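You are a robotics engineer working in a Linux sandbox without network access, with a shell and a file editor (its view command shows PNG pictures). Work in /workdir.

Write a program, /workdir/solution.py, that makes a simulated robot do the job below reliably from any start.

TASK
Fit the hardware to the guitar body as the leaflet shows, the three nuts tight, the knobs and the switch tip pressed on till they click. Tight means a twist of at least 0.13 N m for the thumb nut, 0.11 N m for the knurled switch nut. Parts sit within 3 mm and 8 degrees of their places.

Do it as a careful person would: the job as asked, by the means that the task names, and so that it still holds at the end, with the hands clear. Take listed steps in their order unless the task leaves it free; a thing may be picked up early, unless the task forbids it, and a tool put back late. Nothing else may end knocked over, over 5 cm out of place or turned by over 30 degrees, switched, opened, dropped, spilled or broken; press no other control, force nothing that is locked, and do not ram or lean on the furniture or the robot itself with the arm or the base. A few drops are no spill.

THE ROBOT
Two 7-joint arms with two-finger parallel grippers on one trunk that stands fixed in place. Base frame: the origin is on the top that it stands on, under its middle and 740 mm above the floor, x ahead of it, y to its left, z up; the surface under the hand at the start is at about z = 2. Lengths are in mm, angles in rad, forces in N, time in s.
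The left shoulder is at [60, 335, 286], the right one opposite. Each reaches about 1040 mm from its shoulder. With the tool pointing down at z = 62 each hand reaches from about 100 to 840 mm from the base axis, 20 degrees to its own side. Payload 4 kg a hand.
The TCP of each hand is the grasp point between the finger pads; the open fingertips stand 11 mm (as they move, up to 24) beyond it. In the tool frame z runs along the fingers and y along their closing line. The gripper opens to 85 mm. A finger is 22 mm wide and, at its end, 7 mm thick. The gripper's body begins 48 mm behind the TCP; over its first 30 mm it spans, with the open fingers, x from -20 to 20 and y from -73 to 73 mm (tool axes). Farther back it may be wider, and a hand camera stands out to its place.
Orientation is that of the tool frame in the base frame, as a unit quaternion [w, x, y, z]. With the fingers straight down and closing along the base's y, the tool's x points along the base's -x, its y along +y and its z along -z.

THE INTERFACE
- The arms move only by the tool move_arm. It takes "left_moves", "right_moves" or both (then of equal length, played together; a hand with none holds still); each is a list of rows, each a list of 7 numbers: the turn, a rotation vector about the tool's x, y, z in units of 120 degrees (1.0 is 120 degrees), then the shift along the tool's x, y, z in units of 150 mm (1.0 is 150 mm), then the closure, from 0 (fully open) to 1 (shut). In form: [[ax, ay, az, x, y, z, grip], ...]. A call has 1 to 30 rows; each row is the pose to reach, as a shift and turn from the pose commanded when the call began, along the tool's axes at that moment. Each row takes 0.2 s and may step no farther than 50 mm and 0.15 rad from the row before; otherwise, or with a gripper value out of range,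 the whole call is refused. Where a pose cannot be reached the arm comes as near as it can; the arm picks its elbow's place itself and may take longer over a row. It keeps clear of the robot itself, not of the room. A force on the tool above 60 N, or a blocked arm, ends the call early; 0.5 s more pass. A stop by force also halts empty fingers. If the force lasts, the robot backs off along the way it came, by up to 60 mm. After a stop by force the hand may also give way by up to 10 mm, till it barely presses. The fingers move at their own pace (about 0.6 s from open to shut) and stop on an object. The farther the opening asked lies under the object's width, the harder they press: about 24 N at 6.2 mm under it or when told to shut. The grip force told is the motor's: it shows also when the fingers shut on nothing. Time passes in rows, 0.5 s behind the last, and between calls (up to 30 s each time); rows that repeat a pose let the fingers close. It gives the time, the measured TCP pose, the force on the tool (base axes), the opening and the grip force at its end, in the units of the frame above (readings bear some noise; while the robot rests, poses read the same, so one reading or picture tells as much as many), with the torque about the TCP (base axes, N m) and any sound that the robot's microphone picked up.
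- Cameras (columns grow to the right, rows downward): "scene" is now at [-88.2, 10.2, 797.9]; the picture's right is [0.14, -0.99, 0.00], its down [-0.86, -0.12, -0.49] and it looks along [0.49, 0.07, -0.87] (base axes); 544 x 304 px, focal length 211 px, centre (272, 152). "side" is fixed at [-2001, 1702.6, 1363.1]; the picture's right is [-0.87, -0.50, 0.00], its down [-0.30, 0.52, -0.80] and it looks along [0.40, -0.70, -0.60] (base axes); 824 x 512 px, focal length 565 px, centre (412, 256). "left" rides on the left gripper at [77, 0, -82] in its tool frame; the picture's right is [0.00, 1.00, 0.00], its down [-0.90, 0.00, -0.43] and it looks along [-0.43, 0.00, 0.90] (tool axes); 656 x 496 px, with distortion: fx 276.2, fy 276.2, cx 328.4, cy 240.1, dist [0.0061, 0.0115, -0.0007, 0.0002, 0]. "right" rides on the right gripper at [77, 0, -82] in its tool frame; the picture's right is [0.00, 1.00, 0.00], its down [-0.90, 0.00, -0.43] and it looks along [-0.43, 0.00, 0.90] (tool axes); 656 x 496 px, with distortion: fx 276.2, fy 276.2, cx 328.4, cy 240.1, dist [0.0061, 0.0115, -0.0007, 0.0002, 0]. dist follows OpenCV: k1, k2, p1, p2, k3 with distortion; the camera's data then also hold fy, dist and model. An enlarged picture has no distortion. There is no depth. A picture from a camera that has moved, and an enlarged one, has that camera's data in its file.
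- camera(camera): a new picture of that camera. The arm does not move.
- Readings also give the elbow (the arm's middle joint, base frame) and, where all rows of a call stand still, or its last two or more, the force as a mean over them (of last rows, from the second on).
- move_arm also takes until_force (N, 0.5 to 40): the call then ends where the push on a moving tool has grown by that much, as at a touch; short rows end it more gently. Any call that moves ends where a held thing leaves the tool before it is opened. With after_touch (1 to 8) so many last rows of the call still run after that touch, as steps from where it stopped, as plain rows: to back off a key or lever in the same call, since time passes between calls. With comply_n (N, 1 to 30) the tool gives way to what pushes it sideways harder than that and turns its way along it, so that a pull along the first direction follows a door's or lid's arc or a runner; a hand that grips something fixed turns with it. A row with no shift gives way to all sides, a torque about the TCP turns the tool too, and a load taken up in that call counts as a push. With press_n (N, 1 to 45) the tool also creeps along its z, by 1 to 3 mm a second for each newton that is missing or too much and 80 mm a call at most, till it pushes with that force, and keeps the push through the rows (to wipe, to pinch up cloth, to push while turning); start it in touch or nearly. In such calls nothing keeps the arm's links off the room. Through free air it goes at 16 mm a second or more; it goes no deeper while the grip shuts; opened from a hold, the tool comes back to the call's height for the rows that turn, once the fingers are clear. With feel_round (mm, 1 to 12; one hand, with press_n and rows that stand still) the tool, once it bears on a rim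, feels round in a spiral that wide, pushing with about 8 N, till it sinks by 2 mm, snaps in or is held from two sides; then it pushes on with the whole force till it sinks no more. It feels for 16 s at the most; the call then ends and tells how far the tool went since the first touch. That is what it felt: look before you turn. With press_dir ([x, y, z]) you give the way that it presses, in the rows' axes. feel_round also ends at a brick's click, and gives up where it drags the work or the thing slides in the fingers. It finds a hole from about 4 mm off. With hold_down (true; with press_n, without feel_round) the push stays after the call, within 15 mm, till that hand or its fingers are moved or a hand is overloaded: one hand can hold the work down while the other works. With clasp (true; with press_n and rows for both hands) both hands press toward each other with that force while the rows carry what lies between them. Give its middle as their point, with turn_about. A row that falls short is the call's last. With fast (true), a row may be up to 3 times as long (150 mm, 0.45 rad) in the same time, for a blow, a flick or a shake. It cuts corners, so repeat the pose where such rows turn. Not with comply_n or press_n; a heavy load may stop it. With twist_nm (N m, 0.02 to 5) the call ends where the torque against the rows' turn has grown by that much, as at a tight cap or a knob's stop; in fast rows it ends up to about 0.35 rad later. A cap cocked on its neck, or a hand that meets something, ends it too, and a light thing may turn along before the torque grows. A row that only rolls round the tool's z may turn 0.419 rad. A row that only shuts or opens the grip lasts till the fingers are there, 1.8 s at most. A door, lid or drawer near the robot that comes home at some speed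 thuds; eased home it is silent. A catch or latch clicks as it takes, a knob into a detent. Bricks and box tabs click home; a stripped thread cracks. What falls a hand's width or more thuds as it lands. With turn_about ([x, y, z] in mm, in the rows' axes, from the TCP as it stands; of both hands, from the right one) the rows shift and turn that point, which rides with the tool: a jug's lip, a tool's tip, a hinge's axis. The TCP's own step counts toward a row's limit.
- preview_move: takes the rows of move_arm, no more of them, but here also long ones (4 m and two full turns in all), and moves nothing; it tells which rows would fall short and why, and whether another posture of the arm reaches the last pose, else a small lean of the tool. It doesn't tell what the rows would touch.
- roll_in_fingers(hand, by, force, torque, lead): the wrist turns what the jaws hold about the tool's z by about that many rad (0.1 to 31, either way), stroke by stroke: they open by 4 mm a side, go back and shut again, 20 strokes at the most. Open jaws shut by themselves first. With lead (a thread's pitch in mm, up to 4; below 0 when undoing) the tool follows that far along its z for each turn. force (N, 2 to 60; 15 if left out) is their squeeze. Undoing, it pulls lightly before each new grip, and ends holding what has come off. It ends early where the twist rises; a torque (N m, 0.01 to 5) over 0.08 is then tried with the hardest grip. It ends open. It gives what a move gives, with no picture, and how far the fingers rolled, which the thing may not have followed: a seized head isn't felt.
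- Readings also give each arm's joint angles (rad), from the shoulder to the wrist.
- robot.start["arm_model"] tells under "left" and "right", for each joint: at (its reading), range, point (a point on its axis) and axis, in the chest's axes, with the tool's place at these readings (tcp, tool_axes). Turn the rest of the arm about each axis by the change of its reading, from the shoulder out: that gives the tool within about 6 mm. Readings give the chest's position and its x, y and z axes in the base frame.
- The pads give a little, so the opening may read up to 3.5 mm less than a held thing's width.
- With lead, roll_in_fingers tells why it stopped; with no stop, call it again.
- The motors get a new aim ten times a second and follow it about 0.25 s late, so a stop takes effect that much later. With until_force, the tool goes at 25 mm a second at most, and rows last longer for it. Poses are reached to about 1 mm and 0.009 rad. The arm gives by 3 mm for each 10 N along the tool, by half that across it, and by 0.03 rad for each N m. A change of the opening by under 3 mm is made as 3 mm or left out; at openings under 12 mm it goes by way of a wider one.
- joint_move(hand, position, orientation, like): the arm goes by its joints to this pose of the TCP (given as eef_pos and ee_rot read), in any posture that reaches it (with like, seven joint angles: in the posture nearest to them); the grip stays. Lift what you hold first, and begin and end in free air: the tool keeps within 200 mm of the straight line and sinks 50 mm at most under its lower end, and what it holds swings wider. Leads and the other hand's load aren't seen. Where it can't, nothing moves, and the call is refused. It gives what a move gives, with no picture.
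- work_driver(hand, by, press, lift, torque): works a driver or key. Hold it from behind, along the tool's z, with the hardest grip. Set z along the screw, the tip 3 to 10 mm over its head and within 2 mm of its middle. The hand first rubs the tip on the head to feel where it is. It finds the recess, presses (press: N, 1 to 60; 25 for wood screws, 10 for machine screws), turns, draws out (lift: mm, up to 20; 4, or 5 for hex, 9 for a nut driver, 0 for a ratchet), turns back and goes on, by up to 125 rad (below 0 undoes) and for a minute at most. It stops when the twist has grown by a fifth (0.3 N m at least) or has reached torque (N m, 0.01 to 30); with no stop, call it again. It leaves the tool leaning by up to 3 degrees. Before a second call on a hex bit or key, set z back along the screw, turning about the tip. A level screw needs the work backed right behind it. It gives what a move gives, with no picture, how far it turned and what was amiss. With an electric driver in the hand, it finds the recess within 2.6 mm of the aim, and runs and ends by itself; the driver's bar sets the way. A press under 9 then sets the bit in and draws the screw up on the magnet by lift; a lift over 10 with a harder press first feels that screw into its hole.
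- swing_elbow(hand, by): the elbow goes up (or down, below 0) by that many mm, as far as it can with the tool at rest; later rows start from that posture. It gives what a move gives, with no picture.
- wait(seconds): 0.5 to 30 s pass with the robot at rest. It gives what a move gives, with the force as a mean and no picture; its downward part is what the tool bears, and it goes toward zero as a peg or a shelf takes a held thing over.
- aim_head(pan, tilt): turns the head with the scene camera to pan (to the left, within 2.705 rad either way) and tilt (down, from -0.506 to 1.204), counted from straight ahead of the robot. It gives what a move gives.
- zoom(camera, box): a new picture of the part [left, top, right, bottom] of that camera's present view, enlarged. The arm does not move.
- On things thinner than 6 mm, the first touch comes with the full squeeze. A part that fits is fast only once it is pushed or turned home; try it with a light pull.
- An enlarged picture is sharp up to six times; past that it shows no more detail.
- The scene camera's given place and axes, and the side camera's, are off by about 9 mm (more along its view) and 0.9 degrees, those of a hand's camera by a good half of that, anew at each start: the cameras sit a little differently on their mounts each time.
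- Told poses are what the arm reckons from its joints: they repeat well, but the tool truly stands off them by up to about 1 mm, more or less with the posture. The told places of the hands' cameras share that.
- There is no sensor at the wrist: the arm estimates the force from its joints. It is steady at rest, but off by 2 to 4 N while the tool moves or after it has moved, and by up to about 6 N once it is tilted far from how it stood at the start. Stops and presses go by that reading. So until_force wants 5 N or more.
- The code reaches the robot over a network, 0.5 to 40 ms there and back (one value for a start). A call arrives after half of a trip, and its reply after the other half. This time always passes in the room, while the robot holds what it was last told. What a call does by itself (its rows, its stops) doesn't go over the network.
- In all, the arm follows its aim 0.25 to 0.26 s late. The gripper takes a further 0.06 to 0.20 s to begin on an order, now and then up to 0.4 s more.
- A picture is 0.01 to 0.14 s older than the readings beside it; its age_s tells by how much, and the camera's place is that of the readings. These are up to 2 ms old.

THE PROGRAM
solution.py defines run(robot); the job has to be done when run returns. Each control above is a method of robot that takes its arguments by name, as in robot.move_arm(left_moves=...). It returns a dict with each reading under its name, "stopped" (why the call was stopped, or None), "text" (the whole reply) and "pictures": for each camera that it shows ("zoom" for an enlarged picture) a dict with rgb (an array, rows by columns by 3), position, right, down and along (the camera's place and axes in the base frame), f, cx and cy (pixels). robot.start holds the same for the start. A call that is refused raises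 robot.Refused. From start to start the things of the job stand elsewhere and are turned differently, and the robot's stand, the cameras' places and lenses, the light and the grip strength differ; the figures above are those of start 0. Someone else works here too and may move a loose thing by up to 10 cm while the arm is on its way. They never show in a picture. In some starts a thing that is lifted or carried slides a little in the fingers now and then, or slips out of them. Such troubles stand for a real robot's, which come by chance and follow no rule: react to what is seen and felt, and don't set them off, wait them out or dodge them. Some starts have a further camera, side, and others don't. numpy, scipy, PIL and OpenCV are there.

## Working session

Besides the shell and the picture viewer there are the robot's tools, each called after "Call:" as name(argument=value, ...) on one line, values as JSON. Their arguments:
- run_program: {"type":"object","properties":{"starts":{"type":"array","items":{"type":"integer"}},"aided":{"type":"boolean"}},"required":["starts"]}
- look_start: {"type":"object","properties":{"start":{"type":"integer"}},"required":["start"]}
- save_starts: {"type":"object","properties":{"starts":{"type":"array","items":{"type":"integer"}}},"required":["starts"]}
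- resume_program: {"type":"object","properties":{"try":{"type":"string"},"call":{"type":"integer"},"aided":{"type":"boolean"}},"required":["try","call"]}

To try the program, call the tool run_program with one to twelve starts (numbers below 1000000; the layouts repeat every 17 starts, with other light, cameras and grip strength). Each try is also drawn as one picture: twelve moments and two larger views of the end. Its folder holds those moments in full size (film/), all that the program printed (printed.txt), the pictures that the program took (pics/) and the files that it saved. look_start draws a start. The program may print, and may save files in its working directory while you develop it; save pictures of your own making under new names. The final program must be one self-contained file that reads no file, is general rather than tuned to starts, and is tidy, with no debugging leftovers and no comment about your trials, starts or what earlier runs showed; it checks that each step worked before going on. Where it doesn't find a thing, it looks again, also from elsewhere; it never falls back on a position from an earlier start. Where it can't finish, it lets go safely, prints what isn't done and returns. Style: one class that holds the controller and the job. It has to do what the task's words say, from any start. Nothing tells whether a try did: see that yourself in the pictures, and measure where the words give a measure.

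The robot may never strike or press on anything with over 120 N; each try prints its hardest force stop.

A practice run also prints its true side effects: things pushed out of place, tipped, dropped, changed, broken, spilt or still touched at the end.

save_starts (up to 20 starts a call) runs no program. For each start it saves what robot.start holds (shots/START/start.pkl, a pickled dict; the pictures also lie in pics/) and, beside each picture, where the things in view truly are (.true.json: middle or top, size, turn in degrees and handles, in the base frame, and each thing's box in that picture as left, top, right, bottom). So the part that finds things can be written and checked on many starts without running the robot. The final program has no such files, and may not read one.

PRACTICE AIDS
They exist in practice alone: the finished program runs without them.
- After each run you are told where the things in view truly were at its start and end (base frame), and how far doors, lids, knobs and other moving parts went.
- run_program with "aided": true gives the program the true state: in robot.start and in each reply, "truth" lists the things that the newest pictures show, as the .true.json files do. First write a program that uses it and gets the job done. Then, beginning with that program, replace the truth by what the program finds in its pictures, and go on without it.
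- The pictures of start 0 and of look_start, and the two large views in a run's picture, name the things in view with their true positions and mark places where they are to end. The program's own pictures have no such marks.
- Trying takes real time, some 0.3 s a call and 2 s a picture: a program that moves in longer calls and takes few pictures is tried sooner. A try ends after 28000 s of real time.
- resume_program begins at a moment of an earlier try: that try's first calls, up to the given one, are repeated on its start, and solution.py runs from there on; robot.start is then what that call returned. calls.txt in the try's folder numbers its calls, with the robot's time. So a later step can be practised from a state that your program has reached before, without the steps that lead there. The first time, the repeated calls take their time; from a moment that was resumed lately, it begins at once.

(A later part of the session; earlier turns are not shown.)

```bash
cd /workdir/dev; cat build.sh; wc -l src/*.py; cat src/10_head.py src/20_util.py src/24_shapes.py
```

```text
#!/bin/bash
# usage: build.sh [extra dev file]
cd /workdir; cat dev/src/*.py > dev/fitter.py; cat dev/fitter.py "$@" > solution.py; python3 -c "import solution"
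   39 src/10_head.py
   86 src/20_util.py
  109 src/24_shapes.py
   95 src/26_parts.py
  138 src/28_edges.py
   97 src/29a_colours.py
   65 src/29b_pose.py
   20 src/30_init.py
  171 src/40_arm.py
   45 src/50_views.py
  865 total
"""Fits the hardware to the guitar body in the order of the leaflet.

Every part is found by its colour, measured by fitting its outline to
close-ups from the hand cameras, stood upright if need be, measured again in
the fingers, and set on its place. Lengths are in mm, angles in rad; poses are
4 x 4 matrices in the base frame.
"""
from types import SimpleNamespace

import cv2
import numpy as np
from scipy import ndimage
from scipy.spatial import cKDTree
from scipy.spatial.transform import Rotation

HANDS = ("left", "right")
UP = np.array([0.0, 0.0, 1.0])

# The arm, the gripper and the nominal place of the camera on it.
UPPER_ARM, FOREARM, WRIST_TO_TCP = 421.0, 314.0, 309.5
REACH = (258.0, 715.0)
FULL_OPENING = 85.0
PAD_HALF_WIDTH, PAD_LENGTH, PAD_THICKNESS, RUBBER = 11.0, 37.5, 6.6, 1.55
TOOL_DOWN = np.diag([1.0, -1.0, -1.0])
CAMERA_MOUNT = np.array([[0.0, -0.90226, -0.43119, 77.0],
                         [1.0, 0.0, 0.0, 0.0],
                         [0.0, -0.43119, 0.90226, -81.5],
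                         [0.0, 0.0, 0.0, 1.0]])

# The maps of the bench: their lower corner, their extent, and the cell of the colour maps.
MAP_CORNER, MAP_EXTENT, MAP_CELL = np.array([-300, -1400]), (1300, 2800), 2
MAP_SHAPE = (MAP_EXTENT[0] // MAP_CELL, MAP_EXTENT[1] // MAP_CELL)

# Distances along a line of sight at which it is tested, and the contrast per pixel of a faint edge.
SIGHT_STEPS = np.array([0.5, 1.2, 2.2, 3.6, 5.5, 8, 11, 15, 19, 24])
FAINT_EDGE = 0.018
PART_COLOURS = ("dark", "pale", "gold")


def turn(vector):
    """Rotation matrices from rotation vectors."""
    return Rotation.from_rotvec(vector).as_matrix()


def rotvec(matrix):
    return Rotation.from_matrix(matrix[..., :3, :3]).as_rotvec()


def frame(rotation=np.eye(3), origin=(0.0, 0.0, 0.0)):
    """Poses from rotations and origins; either may be a stack."""
    rotation, origin = np.asarray(rotation, float), np.asarray(origin, float)
    pose = np.zeros(np.broadcast_shapes(rotation.shape[:-2], origin.shape[:-1]) + (4, 4))
    pose[..., :3, :3], pose[..., :3, 3], pose[..., 3, 3] = rotation, origin, 1.0
    return pose


def shifted(pose, shift):
    return frame(pose[..., :3, :3], pose[..., :3, 3] + shift)


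def carry(pose, points):
    """Points given in the frame of a pose, in the frame that holds the pose."""
    return np.asarray(points, float) @ pose[:3, :3].T + pose[:3, 3]


def within(pose, points):
    """The reverse of carry."""
    return (np.asarray(points, float) - pose[:3, 3]) @ pose[:3, :3]


def unit(vector):
    return vector / (np.linalg.norm(vector, axis=-1, keepdims=True) + 1e-12)


def swing(start, goal):
    """The rotation vector of the shortest turn from one direction to another."""
    axis = np.cross(start, goal)
    return unit(axis) * np.arctan2(np.linalg.norm(axis), np.dot(start, goal))


def wrap(angle):
    return (angle + np.pi) % (2 * np.pi) - np.pi


def grid(*axes):
    """All combinations of the values on the axes, one in each row."""
    return np.stack(np.meshgrid(*axes, indexing="ij"), -1).reshape(-1, len(axes)).astype(float)


def fingertip(opening):
    """How far the fingertips stand beyond the TCP at this opening."""
    return np.sqrt(57.5 ** 2 - (opening / 2 - 5.7) ** 2) - 32.7


def finger_points(width, gap):
    """Points in the tool frame on fingers that close to a width from a gap on each side."""
    half, tip = width / 2 + gap, fingertip(width)
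    pad = grid(np.linspace(-11, 11, 7), np.linspace(width / 2 + 1.5, half + PAD_THICKNESS, 4), tip - np.array([0, 6, 16]))
    back = grid([-7, 0, 7], [half + 10, half + 14], tip - np.array([7, 26]))
    knuckle = grid([-14, 0, 14], half + np.array([0, 10, 20, 30]), [tip - 40])
    finger = np.vstack([pad, back, knuckle])
    return np.vstack([finger, finger * [1, -1, 1]])


def hand_points(opening):
    """Points in the tool frame on the links of the fingers, the camera and the wrist."""
    link = grid([-19, 0, 19], np.array([0.3, 0.65, 1.0]) * (opening * 0.3 + 50), [-38, -62])
    camera = grid([68, 84, 101], [-17, 0, 17], [-84, -114])
    rear = grid([-57, -40], [-25, 0, 25], [-79, -118])
    module = grid([55, 82], [-47, -16, 16, 47], [-142, -168])
    angle, height = grid(np.arange(10) * np.pi / 5, [-95, -130, -170, -215, -260, -310, -350]).T
    wrist = np.c_[45 * np.cos(angle), 45 * np.sin(angle), height]
    return np.vstack([link, link * [1, -1, 1], camera, rear, module, wrist])


def tilt_of(poses):
    """The angle by which tool poses lean from straight down."""
    return np.arccos(np.clip(-poses[..., 2, 2], -1, 1))


def backed(poses, distance):
    """Tool poses drawn back along their fingers."""
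    return shifted(poses, -distance * poses[..., :3, 2])


def lathe(profile, core=(0.0, 0.0), at=(0.0, 0.0)):
    """A profile of (radius, height) corners, swept round a rectangle with these half sides.

    A profile that runs upward bounds material, one that runs downward bounds a hole.
    """
    return np.array(profile, float).reshape(-1, 2), np.array(core, float), np.array(at, float)


def dome(radius, base, top):
    return [(radius * share, top - (top - base) * share ** 2) for share in (1, 0.75, 0.5, 0.25, 0)]


def rim(radius, height, core, at, spacing):
    """Points and steps along a rectangle that is grown by a radius."""
    count = max(1, int(np.ceil(radius * np.pi / 2 / min(spacing, 0.5 * radius + 1e-9))))
    angles = np.r_[np.arange(4)[:, None] + np.linspace(0, 1, count + 1)] * np.pi / 2
    centres = at + core * np.array([[1, 1], [-1, 1], [-1, -1], [1, -1]])
    corners = (centres[:, None] + radius * np.stack([np.cos(angles), np.sin(angles)], -1)).reshape(-1, 2)
    corners = np.c_[corners, np.full(len(corners), height)]
    return dashes(corners, np.roll(corners, -1, 0), spacing)


def dashes(starts, ends, spacing):
    """The middles and the steps of short pieces of straight lines."""
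    starts, ends = np.asarray(starts, float), np.asarray(ends, float)
    counts = np.ceil(np.linalg.norm(ends - starts, axis=1) / spacing - 0.05).astype(int)
    line = np.repeat(np.arange(len(starts)), counts)
    piece = np.arange(len(line)) - np.repeat(np.cumsum(counts) - counts, counts) + 0.5
    steps = (ends - starts)[line] / counts[line, None]
    return starts[line] + piece[:, None] * steps, steps


def joined(pieces):
    return tuple(np.concatenate(column) for column in zip(*pieces))


def shape(lathes, marks=(), spacing=1.2):
    """A solid with its sharp rims; marks are flat details that hide nothing."""
    rims, walls = [], []
    for profile, core, at in [*lathes, *marks]:
        heading = np.arctan2(*np.diff(profile, axis=0).T)
        sharp = np.r_[True, np.abs(wrap(np.diff(heading))) > 0.17, True][:len(profile)]
        corners = np.unique(profile[sharp & (profile[:, 0] > 0)], axis=0)
        rims += [rim(radius, height, core, at, spacing) for radius, height in corners]
    for profile, core, at in lathes:
        walls += [[*at, *core, *low, *high] for low, high in zip(profile, profile[1:]) if low[1] != high[1]]
    return SimpleNamespace(rims=joined(rims), walls=np.array(walls).reshape(-1, 8), spacing=spacing)


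def inside(solid, points, depth=0.1):
    """Which of the points lie in the material of a solid."""
    x, y, z = np.moveaxis(np.asarray(points, np.float32), -1, 0)
    winding, radii = np.zeros(x.shape, np.int8), {}
    for *base, r0, z0, r1, z1 in solid.walls.tolist():
        at_x, at_y, half_x, half_y = key = tuple(base)
        if key not in radii:
            radii[key] = np.hypot(np.maximum(np.abs(x - at_x) - half_x, 0), np.maximum(np.abs(y - at_y) - half_y, 0))
        sign = 1 if z1 > z0 else -1
        bound = r0 - sign * depth + (r1 - r0) / (z1 - z0) * (z - z0)
        winding += np.int8(sign) * ((z >= min(z0, z1)) & (z < max(z0, z1)) & (radii[key] < bound))
    return winding > 0


def edges_seen(solid, eye, tolerance=0.3):
    """Points and steps along the rims and the contours of a solid that an eye in its frame sees.

    Edges that the eye sees within the tolerance of one another share their length.
    """
    walls = solid.walls[(solid.walls[:, 7] > solid.walls[:, 5]) & (solid.walls[:, 4] > 0)]
    at, core, (r0, z0, r1, z1) = walls[:, :2], walls[:, 2:4], walls[:, 4:].T
    offset = eye[:2] - at
    sides = []
    for side in (-1, 1):
        corner = np.zeros_like(at)
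        for _ in range(2):
            away = offset - corner
            cosine = (r0 + (r1 - r0) / (z1 - z0) * (eye[2] - z0)) / (np.hypot(*away.T) + 1e-9)
            angle = np.arctan2(away[:, 1], away[:, 0]) + side * np.arccos(np.clip(cosine, -1, 1))
            normal = np.c_[np.cos(angle), np.sin(angle)]
            corner = core * np.sign(normal)
        ends = [np.c_[at + corner + radius[:, None] * normal, height][np.abs(cosine) < 1]
                for radius, height in ((r0, z0), (r1, z1))]
        sides.append(dashes(*ends, solid.spacing))
    points, steps = joined([solid.rims, *sides])
    seen = ~hidden(solid, points, eye)
    points, steps = points[seen], steps[seen]
    across = np.linalg.svd(eye[None])[2][1:].T
    scale = (eye @ eye / ((eye - points) @ eye))[:, None]
    along = (steps + points * (steps @ eye / (eye @ eye))[:, None]) @ across
    return points, steps / crowding(scale * points @ across, along, 1.5 * solid.spacing, tolerance)[:, None]


def crowding(places, steps, reach, tolerance):
    """How many plane edges run together at each of their points."""
    length, along = np.linalg.norm(steps, axis=1), unit(steps)
    one, other = cKDTree(places).query_pairs(np.hypot(reach, 2 * tolerance), output_type="ndarray").T
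    gap = places[one] - places[other]
    lengthwise = np.abs((gap * along[one]).sum(1))
    across = np.abs(gap[:, 0] * along[one, 1] - gap[:, 1] * along[one, 0])
    share = np.maximum(0, 1 - lengthwise / reach) * np.maximum(0, 1 - across / (2 * tolerance))
    share *= (along[one] * along[other]).sum(1) ** 4
    total = length + np.bincount(one, share * length[other], len(places))
    return np.maximum(1, (total + np.bincount(other, share * length[one], len(places))) / reach)


def hidden(solid, points, eye):
    return inside(solid, points + SIGHT_STEPS[:, None, None] * unit(eye - points)).any(0)
```

```bash
cd /workdir/dev; cat src/26_parts.py src/28_edges.py
```

```text
def kind(name, colour, count, size, lathes, marks=(), **details):
    """A kind of part. Its frame lies in the middle of its underside, with y along its long side."""
    solid = shape(lathes, marks, spacing=0.9 + max(size) / 80)
    cell = 1.0 if max(size) < 40 else 2.0
    axes = [np.linspace(low + 0.15, low + side - 0.15, int(side / cell) + 1)
            for low, side in zip((-size[0] / 2, -size[1] / 2, 0), size)]
    cloud = grid(*axes)
    filled = inside(solid, cloud, 0).reshape([len(axis) for axis in axes])
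    skin = cloud[(filled & ~ndimage.binary_erosion(filled)).ravel()]
    return SimpleNamespace(name=name, colour=colour, count=count, size=np.array(size, float), solid=solid, skin=skin,
                           cell=cell, round=size[0] == size[1], middle=size[2] / 2 * UP, sketches={}, **details)


STRINGS = np.arange(6) - 2.5
KNOB = [lathe([(3.2, 12), (3.2, 1), (4.2, 0), (10.9, 0), (10.9, 12.5), (10.5, 15.7), (7.2, 18)])]
HUMBUCKER = kind("humbucker", "dark", 2, (38, 70, 26), [lathe([(1, 0), (1, 23.6)], (17.9, 33.9))],
                 [lathe([(2.5, 26)], at=at) for at in grid([-9.4, 9.4], 10 * STRINGS)])
PICKUP_RING = kind("pickup ring", "pale", 2, (47, 90, 8),
                   [lathe([(3.1, 0), (3.1, 8)], (20.4, 41.9)), lathe([(0.2, 8), (0.2, 0)], (19.35, 35.35))])
SWITCH_RING = kind("switch ring", "pale", 1, (34, 34, 2), [lathe([(6.7, 2), (6.7, 0), (17, 0), (17, 2)])])
POST = kind("bridge post", "pale", 2, (18, 18, 32),
            [lathe([(4, 0), (4, 16), (8.9, 16), (8.5, 21.6), (2, 21.6), (2, 31)])])
TAILPIECE = kind("tailpiece", "pale", 1, (20, 102, 14),
                 [lathe([(7, 0), (7, 14)], (3, 44)), *(lathe([(3.4, 14), (3.4, 0)], at=(0, y)) for y in (-41, 41))],
                 [lathe([(0.1, 14.1)], (8, 0.65), (0, y)) for y in 10.4 * STRINGS])
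BRIDGE = kind("bridge", "pale", 1, (14, 88, 15),
              [lathe([(5, 0), (5, 11)], (2, 39)), *(lathe([(2.4, 11), (2.4, 0)], at=(0, y)) for y in (-37, 37)),
               *(lathe([(0.4, 11), (0.4, 15)], (1.6, 3.6), (0, y)) for y in 10.4 * STRINGS)])
SWITCH_NUT = kind("knurled switch nut", "pale", 1, (19, 19, 8),
                  [lathe([(6.1, 7.8), (6.1, 0.8), (6.9, 0), (9.4, 0.3), (9.2, 7.5)])])
THUMB_NUT = kind("thumb nut", "gold", 2, (18, 18, 12),
                 [lathe([(3.2, 9), (3.2, 0.7), (3.9, 0), (8.9, 0), (8.9, 9), (8.1, 10.6), (5.6, 12)])])
SWITCH_TIP = kind("switch tip", "gold", 1, (12, 12, 17),
                  [lathe([(2.3, 10), (2.3, 0.8), (3.1, 0), (5.7, 0), (5.7, 11.9), (5.1, 15), (2.3, 17)])])
CREAM_KNOB = kind("cream tone knob", "pale", 2, (22, 22, 18), KNOB)
BLACK_KNOB = kind("black volume knob", "dark", 2, (22, 22, 18), KNOB)
KINDS = (HUMBUCKER, PICKUP_RING, SWITCH_RING, POST, TAILPIECE, BRIDGE, SWITCH_NUT, THUMB_NUT, SWITCH_TIP,
         CREAM_KNOB, BLACK_KNOB)


# The body. Its frame lies on its top, in the middle of the rear cavity, with x toward the neck.
BODY_HEIGHT = 45.0
BODY_OUTLINE = np.array([
    (-190, 0), (-188, -42), (-179, -84), (-165, -117), (-140, -137), (-107, -149), (-80, -151), (-44, -144),
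    (7, -120), (49, -109), (85, -115), (118, -122), (160, -119), (185, -105), (191, -90), (184, -75), (160, -65),
    (159, -47), (173, -31), (173, 31), (169, 45), (179, 67), (214, 79), (224, 97), (213, 117), (172, 127),
    (127, 126), (76, 115), (34, 122), (-11, 144), (-74, 154), (-110, 149), (-146, 127), (-171, 96), (-187, 54)])
BODY_OUTLINE = np.c_[BODY_OUTLINE, np.zeros(len(BODY_OUTLINE))]
CAVITY = shape([], [lathe([(0.2, 0)], (19.4, 35.4))], 2.5)
BUSHING = shape([], [lathe([(4.1, 0)]), lathe([(6.5, 0)])])
STUD = shape([lathe([(0, 0), (2.95, 0.01), (2.95, 21)])])
COLLAR = shape([lathe([(6, 0), (6, 8.4)])])
LEVER = shape([lathe([(2, 9), (2, 25.5)])])
POT = shape([lathe([(3, 2), (3, 13.5)])])
NO_SOCKET = shape([], [lathe([(0.01, 0)])])


def places(kind, spots, seat, entry, socket=NO_SOCKET):
    """Places on the body: the heights of a part's underside when it is home and when it first meets the place."""
    return [SimpleNamespace(kind=kind, home=frame(origin=[x, y, seat]), depth=entry - seat, socket=socket)
            for x, y in spots]


CAVITIES, SWITCH = [(0, 0), (98, 0)], [(136, 92)]
STEPS = [*places(HUMBUCKER, CAVITIES, -18, 0, CAVITY),
         *places(PICKUP_RING, CAVITIES, 0, 8),
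         *places(SWITCH_RING, SWITCH, 0, 9),
         *places(POST, [(-44, -37), (-44, 37)], -16, 0, BUSHING),
         *places(TAILPIECE, [(-90, 0)], 0, 22),
         *places(BRIDGE, [(-44, 0)], 6, 16),
         *places(SWITCH_NUT, SWITCH, 2, 9, COLLAR),
         *places(THUMB_NUT, [(-90, -41), (-90, 41)], 14, 22, STUD),
         *places(SWITCH_TIP, SWITCH, 16, 26, LEVER),
         *places(CREAM_KNOB, [(-74, -130), (-140, -108)], 3, 14.5, POT),
         *places(BLACK_KNOB, [(-42, -92), (-102, -86)], 3, 14.5, POT)]

# The boards, and the leaflet with its frame in the middle of its front foot and x toward the wall.
BOARD_SIZE = np.array([300, 144, 18])
BOARD = shape([lathe([(1, 0), (1, BOARD_SIZE[2])], BOARD_SIZE[:2] / 2 - 1)], spacing=5)
LEAFLET_HALF_WIDTH, LEAFLET_HALF_DEPTH, LEAFLET_HEIGHT = 210, 95, 265


def pad_edges(opening):
    """The edges of the finger pads that a hand's camera sees, in the tool frame."""
    half, tip = opening / 2 + 0.1, fingertip(opening)
    near, far, rear = PAD_HALF_WIDTH - 0.3, -PAD_HALF_WIDTH - 0.3, tip - PAD_LENGTH
    lines = np.array([[(near, half + PAD_THICKNESS, rear + 1), (near, half + PAD_THICKNESS, tip - 4)],
                      [(near, half + RUBBER, rear), (near, half + RUBBER, tip - 4)],
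                      [(near, half + RUBBER, rear), (near, half + PAD_THICKNESS - 0.5, rear)],
                      [(far, half, rear), (far, half, tip - 5)],
                      [(far + 5, half, tip), (near - 5, half, tip)]])
    lines = np.vstack([lines, lines * [1, -1, 1]])
    return dashes(lines[:, 0], lines[:, 1], 1.0)


def project(view, points):
    """The pixels of points in a view, and the pixels per mm there."""
    seen = within(view.eye, points)
    scale = view.focal / np.maximum(seen[..., 2], 1.0)
    return seen[..., :2] * scale[..., None] + view.centre, scale


def on_level(view, pixels, height):
    """The points at a height that a view shows at these pixels."""
    pixels = np.asarray(pixels, float)
    rays = np.concatenate([(pixels - view.centre) / view.focal, np.ones(pixels.shape[:-1] + (1,))], -1)
    rays = rays @ view.eye[:3, :3].T
    return view.eye[:3, 3] + rays * (height - view.eye[2, 3]) / np.minimum(rays[..., 2:], -0.02)


def tones(rgb):
    """Brightness, redness and yellowness on a scale on which shade is a mere offset."""
    levels = np.arange(256, dtype=np.float32)
    red, green, blue = np.moveaxis(0.65 * np.log((levels + 14) / (310 - levels))[rgb], -1, 0)
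    return cv2.GaussianBlur(np.dstack([(red + green + blue) / 3, red - green, green - blue]), (0, 0), 0.9)


def sample(image, pixels):
    pixels = np.asarray(pixels, np.float32)
    values = cv2.remap(image, pixels.reshape(len(pixels), -1, 2), None, cv2.INTER_LINEAR,
                       borderMode=cv2.BORDER_REPLICATE)
    return values.reshape(pixels.shape[:-1] + image.shape[2:])


def trace(view, pose, edges):
    """The edges of a posed thing in a view: points, pixels, normals, pixels per mm and lengths in mm."""
    points, steps = edges(view, pose)
    points = carry(pose, points)
    pixels, scale = project(view, points)
    along = project(view, points + steps @ pose[:3, :3].T)[0] - pixels
    keep = ((pixels > 3) & (pixels < np.array(view.rgb.shape[1::-1]) - 4)).all(1)
    along, scale = along[keep], scale[keep]
    return points[keep], pixels[keep], unit(along)[:, ::-1] * [1, -1], scale, np.linalg.norm(along, axis=1) / scale


def nearest_edges(view, pixels, normals, reach):
    """How far along each normal the likeliest edge lies, and how clear it is, from 0 to 1."""
    stride = max(0.5, reach.max() / 12)
    offsets = np.arange(-np.ceil(1.5 * reach.max() / stride) - 2, np.ceil(1.5 * reach.max() / stride) + 3) * stride
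    image = view.tones if stride < 1.5 else view.soft
    line = pixels[:, None] + offsets[:, None] * normals[:, None]
    aside = 1.5 * max(1.0, stride) * normals[:, None, ::-1] * [1, -1]
    left, middle, right = (sample(image, line + side * aside) for side in (-1, 0, 1))
    profile = (left + middle + right) / 3
    across = np.linalg.norm(profile[:, 2:] - profile[:, :-2], axis=2) / (2 * stride)
    lengthwise = np.linalg.norm(right - left, axis=2)[:, 1:-1] / (3 * max(1.0, stride))
    clear = across ** 2 / (across ** 2 + (2.5 * lengthwise) ** 2 + FAINT_EDGE ** 2)
    peak = (across[:, 1:-1] >= across[:, 2:]) & (across[:, 1:-1] > across[:, :-2])
    merit = peak * (clear * across ** 0.4)[:, 1:-1] * np.exp(-0.5 * (offsets[2:-2] / (0.7 * reach[:, None])) ** 2)
    rows, best = np.arange(len(pixels)), merit.argmax(1) + 1
    before, top, after = (across[rows, best + step] for step in (-1, 0, 1))
    fine = np.clip(0.5 * (before - after) / np.minimum(before - 2 * top + after, -1e-9), -0.5, 0.5)
    return offsets[1:-1][best] + fine * stride, clear[rows, best] * (merit.max(1) > 0)


def edge_support(views, pose, edges, tolerance=0.3):
    """The length of a posed thing's edges that the views bear out, and their whole length, per view."""
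    found = whole = 0.0
    for view in views:
        _, pixels, normals, scale, length = trace(view, pose, edges)
        if len(pixels):
            slack = np.hypot(tolerance * scale, 0.5)
            miss, clear = nearest_edges(view, pixels, normals, 1.5 * slack)
            found += length @ (clear * np.exp(-0.5 * (miss / slack) ** 2))
            whole += length.sum()
    return found / len(views), whole / len(views)


def fit(views, pose, edges, pivot, spread, reaches):
    """Moves a pose till the thing's edges lie on those in the views.

    The spread tells how far it may shift along and turn about the base axes through the pivot;
    the edges are sought within each of the reaches in turn.
    """
    moved, stiffness = np.zeros(6), np.diag(1 / np.asarray(spread, float) ** 2)
    for reach in reaches:
        centre, rows = carry(pose, pivot), []
        for view in views:
            points, pixels, normals, scale, length = trace(view, pose, edges)
            if len(pixels):
                miss, clear = nearest_edges(view, pixels, normals, np.maximum(reach * scale, 1.2))
                slope = np.c_[normals, -(normals * (pixels - view.centre)).sum(1) / view.focal] @ view.eye[:3, :3].T
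                noise = np.hypot(0.35 * reach, 0.3 / scale)
                rows.append((np.c_[slope, np.cross(points - centre, slope)] / noise[:, None],
                             miss / scale / noise, clear * length / 4))
        if not rows:
            break
        slopes, misses, weights = joined(rows)
        step = np.zeros(6)
        for width in (3.0, 1.5, 1.0):
            weighted = slopes.T * weights / (1 + ((misses - slopes @ step) / width) ** 2)
            step = np.linalg.solve(weighted @ slopes + stiffness, weighted @ misses - stiffness @ moved)
        moved += step
        pose = frame(turn(step[3:]), centre + step[:3]) @ shifted(pose, -centre)
    return pose


def edge_maps(view, slack):
    """For eight directions, how clear an edge lies within some pixels of each cell, and the cells' size."""
    size = max(1.0, slack / 1.5)
    image = cv2.resize(view.tones, None, fx=1 / np.sqrt(size), fy=1 / np.sqrt(size), interpolation=cv2.INTER_AREA)
    dx, dy = (cv2.Sobel(image, -1, *order) / (8 * np.sqrt(size)) for order in ((1, 0), (0, 1)))
    xx, xy, yy = (cv2.blur((one * other).sum(2), (3, 3)) for one, other in ((dx, dx), (dx, dy), (dy, dy)))
    maps = []
    for angle in np.arange(8) * np.pi / 8:
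        across = xx * np.cos(angle) ** 2 + xy * np.sin(2 * angle) + yy * np.sin(angle) ** 2
        clear = across / (across + 4 * np.abs(xx + yy - across) + (2 * FAINT_EDGE) ** 2)
        clear = cv2.dilate(clear, cv2.getStructuringElement(cv2.MORPH_ELLIPSE, (2 * int(slack / np.sqrt(size) / 2) + 1,) * 2))
        clear = cv2.resize(clear, None, fx=1 / np.sqrt(size), fy=1 / np.sqrt(size), interpolation=cv2.INTER_AREA)
        maps.append(cv2.GaussianBlur(clear, (0, 0), 0.7))
    return np.array(maps, np.float32), size


def search(views, poses, shifts, edges, pivot, tolerance):
    """Gives each pose the shift at which it matches the views' edges best; the best come first."""
    merit = np.zeros((len(poses), len(shifts)), np.float32)
    centre = np.mean([carry(pose, pivot) for pose in poses], 0)
    for view in views:
        origin, scale = project(view, centre)
        maps, size = edge_maps(view, tolerance * scale)
        moves = np.rint((project(view, centre + shifts)[0] - origin) / size).astype(int)
        border = np.abs(moves).max() + 2
        maps = np.pad(maps - 0.22, ((0, 0), (border, border), (border, border)))
        moves = (moves @ [1, maps.shape[2]]).astype(np.int32)
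        for row, pose in enumerate(poses):
            _, pixels, normals, _, length = trace(view, pose, edges)
            column, line = ((pixels + 0.5) / size + border).astype(int).T
            layer = np.rint(np.arctan2(normals[:, 1], normals[:, 0]) / np.pi * 8).astype(int) % 8
            cells = np.ravel_multi_index((layer, line, column), maps.shape).astype(np.int32)
            merit[row] += length.astype(np.float32) @ maps.take(cells[:, None] + moves)
    return shifted(np.asarray(poses), shifts[merit.argmax(1)])[np.argsort(-merit.max(1))]
```

```bash
cd /workdir/dev; cat src/29a_colours.py src/29b_pose.py src/30_init.py
```

```text
def disc(radius):
    return cv2.getStructuringElement(cv2.MORPH_ELLIPSE, (2 * int(radius) + 1,) * 2)


def ramp(values, low, high):
    return np.clip((values - low) / (high - low), 0, 1)


def colours(view):
    """How far each pixel is of each colour, judged against the wood in the view."""
    light, red, yellow = np.moveaxis(view.tones, -1, 0)
    wooden = (red > 0.08) & (yellow > 0.12) & (yellow < 2.2 * red) & (light > -0.8)
    wood = np.median(view.tones[wooden], 0) if wooden.mean() > 0.03 else np.array([0.1, 0.25, 0.33])
    teal = ramp(-red, 0.2, 0.4)
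    dark = ramp(wood[0] - light, 0.7, 1.1)
    grey = ramp(wood[1] - red, 0.25 * wood[1], 0.55 * wood[1])
    return {"teal": teal,
            "dark": dark * ramp(-red, -0.75 * wood[1], -0.45 * wood[1]),
            "pale": grey * (1 - dark) * (1 - teal),
            "gold": ramp(np.hypot(yellow - wood[2], np.maximum(red - wood[1], 0)), 0.14, 0.32) * (yellow > wood[2]),
            "paper": grey * ramp(light - wood[0], -0.35, -0.1)}


def islands(view, scale):
    """The pixels on sharp edges, and those of the small things that they enclose; scale is in pixels per mm."""
    slope = np.sqrt(sum((cv2.Sobel(view.tones, -1, *order) ** 2).sum(2) for order in ((1, 0), (0, 1)))) / 8
    sharp = cv2.dilate((slope > 0.03).astype(np.uint8), disc(1))
    _, labels, boxes, _ = cv2.connectedComponentsWithStats(1 - sharp, connectivity=4)
    enclosed = np.hypot(boxes[:, 2], boxes[:, 3]) < 115 * scale
    enclosed[np.r_[labels[0], labels[-1], labels[:, 0], labels[:, -1]]] = False
    enclosed[0] = True
    return sharp, cv2.morphologyEx(enclosed[labels].astype(np.float32), cv2.MORPH_OPEN, disc(4.5 * scale + 1))


def cells(points, size=1):
    """The rows and columns at these points in a map of the bench with cells of that size."""
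    index = np.rint((np.asarray(points)[..., :2] - MAP_CORNER) / size).astype(int)
    return tuple(np.clip(index[..., axis], 0, MAP_EXTENT[axis] // size - 1) for axis in (0, 1))


def map_places():
    """The points on the bench under the cells of a colour map."""
    axes = [corner + MAP_CELL * np.arange(count) for corner, count in zip(MAP_CORNER, MAP_SHAPE)]
    return grid(*axes, [0]).reshape(*MAP_SHAPE, 3)


def area(corners, size=1):
    """The cells of a map that lie within a polygon."""
    mask = np.zeros(np.array(MAP_EXTENT) // size, np.uint8)
    polygon = np.rint(16 * (np.asarray(corners)[:, 1::-1] - MAP_CORNER[::-1]) / size).astype(np.int32)
    return cv2.fillPoly(mask, [polygon], 1, shift=4) > 0


def grown(mask, radius):
    return cv2.distanceTransform((~mask).astype(np.uint8), cv2.DIST_L2, 3) <= radius


def chart(views, levels):
    """Maps of the bench from above at these levels: one for each colour, and one of sharp edges."""
    places = map_places() + np.asarray(levels)[..., None] * UP
    maps, total = {}, np.full(MAP_SHAPE, 1e-3, np.float32)
    for view in views:
        size = np.array(view.rgb.shape[1::-1])
        rows, columns = cells(on_level(view, grid([0, size[0]], [0, size[1]]), 0.0), MAP_CELL)
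        window = np.s_[rows.min():rows.max() + 1, columns.min():columns.max() + 1]
        pixels, _ = project(view, places[window])
        steep = -unit(places[window] - view.eye[:3, 3])[..., 2]
        weight = ramp(np.minimum(pixels, size - pixels).min(-1), 2, 30) * steep ** 6
        layers = colours(view)
        layers["sharp"], island = islands(view, view.focal / view.eye[2, 3])
        layers["foreign"] = np.max([layers[name] for name in ("teal", "dark", "pale")], 0)
        for name, layer in layers.items():
            layer = (layer * island if name in PART_COLOURS else layer).astype(np.float32)
            maps.setdefault(name, np.zeros(MAP_SHAPE, np.float32))[window] += weight * sample(layer, pixels)
        total[window] += weight
    return {name: layer / total for name, layer in maps.items()}


def best_match(layer, footprint, yaws, margin, allowed):
    """Where a footprint of points stands out most on a map from its margin: the contrast and the pose."""
    half = int((np.linalg.norm(footprint[:, :2], axis=1).max() + margin) / MAP_CELL) + 2
    left, top, width, height = cv2.boundingRect(allowed.astype(np.uint8))
    window = np.s_[max(top - half, 0):top + height + half, max(left - half, 0):left + width + half]
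    best = (0.0, None)
    for yaw in yaws if allowed.any() else ():
        inner = np.zeros((2 * half + 1,) * 2, np.uint8)
        inner[tuple(np.rint(footprint[:, :2] @ turn(yaw * UP)[:2, :2].T / MAP_CELL).astype(int).T + half)] = 1
        inner = cv2.morphologyEx(inner, cv2.MORPH_CLOSE, disc(1))
        outer = cv2.dilate(inner, disc(margin / MAP_CELL)) - cv2.dilate(inner, disc(1))
        contrast = cv2.filter2D(layer[window], -1, inner / inner.sum() - outer / outer.sum()) * allowed[window]
        _, value, _, (column, row) = cv2.minMaxLoc(contrast)
        if value > best[0]:
            place = MAP_CORNER + MAP_CELL * np.array([row + window[0].start, column + window[1].start])
            best = (value, frame(turn(yaw * UP), [*place, 0]))
    return best


def part_edges(kind):
    return lambda view, pose: edges_seen(kind.solid, within(pose, view.eye[:3, 3]))


def part_sketch(kind, tolerance):
    """Like part_edges, but rougher and remembered from one search to the next."""
    def edges(view, pose):
        key = tuple(np.rint(9 * unit(within(pose, view.eye[:3, 3]) - kind.middle)))
        if key not in kind.sketches:
            points, steps = edges_seen(kind.solid, 180 * unit(np.array(key)) + kind.middle, tolerance / 2)
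            kind.sketches[key] = points[::2], 2 * steps[::2]
        return kind.sketches[key]
    return edges


def attitudes(kind):
    """The ways in which a part may stand, lean or lie."""
    if kind.round:
        angles = [(yaw, tilt, 0) for tilt in range(0, 181, 15)
                  for yaw in np.linspace(0, 360, max(1, round(24 * np.sin(np.radians(tilt)))), endpoint=False)]
    else:
        leans = [(0, 0, 180), (14, 0, 360), (28, 0, 360), (0, 22, 360), (15, 22, 360), (-15, 22, 360)]
        if kind is not PICKUP_RING:
            leans += [(0, 90, 360), (14, 90, 360), (-14, 90, 360), (0, 180, 180), (14, 180, 360)]
        angles = [(yaw, pitch, roll) for pitch, roll, span in leans for yaw in range(0, span, 6)]
    return Rotation.from_euler("ZXY", angles, degrees=True).as_matrix()


def judge(views, kind, pose):
    """A sighting of a part at a pose: how well the views bear it out."""
    found, whole = edge_support(views, pose, part_edges(kind))
    return SimpleNamespace(kind=kind, pose=pose, merit=found - 0.3 * whole, share=found / (whole + 1e-6))


def find_pose(views, kind, point, floors, doubt):
    """The sighting of a part that rests on one of the floors within the doubt of a point."""
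    tolerance = 0.6 + kind.size.max() / 45
    axes = attitudes(kind)
    origins = np.c_[(point - axes @ kind.middle)[:, :2], -(axes[:, 2] @ kind.skin.T).min(1)]
    shifts = grid(*[np.arange(-doubt, doubt + 0.1, tolerance)] * 2, [0])
    edges, sightings = part_edges(kind), []
    for floor in floors:
        poses = search(views, frame(axes, origins + floor * UP), shifts, part_sketch(kind, tolerance), kind.middle,
                       tolerance)
        unlike = [pose for pose in poses[3:40] if pose[:3, 2] @ poses[0][:3, 2] < 0.5]
        sightings += [judge(views, kind, fit(views, pose, edges, kind.middle, [5, 5, 3, 0.2, 0.2, 0.2],
                                             [1.4 * tolerance, 0.8 * tolerance, 0.5 * tolerance, 0.4]))
                      for pose in [*poses[:3], *unlike[:2]]]
    return max(sightings, key=lambda sighting: sighting.merit), sightings


def colour_shares(views, kind, pose):
    """How much of a part's picture is of each colour."""
    shares = []
    for view in views:
        mask = np.zeros(view.rgb.shape[:2], np.uint8)
        pixels, scale = project(view, carry(pose, kind.skin))
        columns, rows = np.clip(np.rint(pixels), 0, np.array(mask.shape[::-1]) - 1).astype(int).T
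        mask[rows, columns] = 1
        mask = cv2.morphologyEx(mask, cv2.MORPH_CLOSE, disc(kind.cell * scale.mean() + 1)) > 0
        layers = colours(view)
        shares.append([layers[name][mask].mean() for name in PART_COLOURS])
    return dict(zip(PART_COLOURS, np.mean(shares, 0)))


ROUTE_STEP = np.array([0.06, 38.0, 38.0, 0.09, 0.09, 0.12])


class GuitarFitter:
    """The controller of the two arms and the job that they do."""

    def __init__(self, robot):
        self.robot = robot
        self.state = robot.start
        chest = np.array(robot.start["chest position"])
        axes = {hand: np.array(robot.start["arm_model"][hand]["point"]) for hand in HANDS}
        self.shoulder = {hand: chest + [*axes[hand][0, :2], axes[hand][1, 2]] for hand in HANDS}
        self.bias = {hand: np.zeros(3) for hand in HANDS}
        self.aim = {hand: self.reading(hand) for hand in HANDS}
        self.mount = {hand: CAMERA_MOUNT for hand in HANDS}
        self.closure = dict.fromkeys(HANDS, 0.0)
        self.load = dict.fromkeys(HANDS)
        self.parked = dict.fromkeys(HANDS, False)
        self.set_heights(np.full(MAP_SHAPE, 120.0, np.float32))
```

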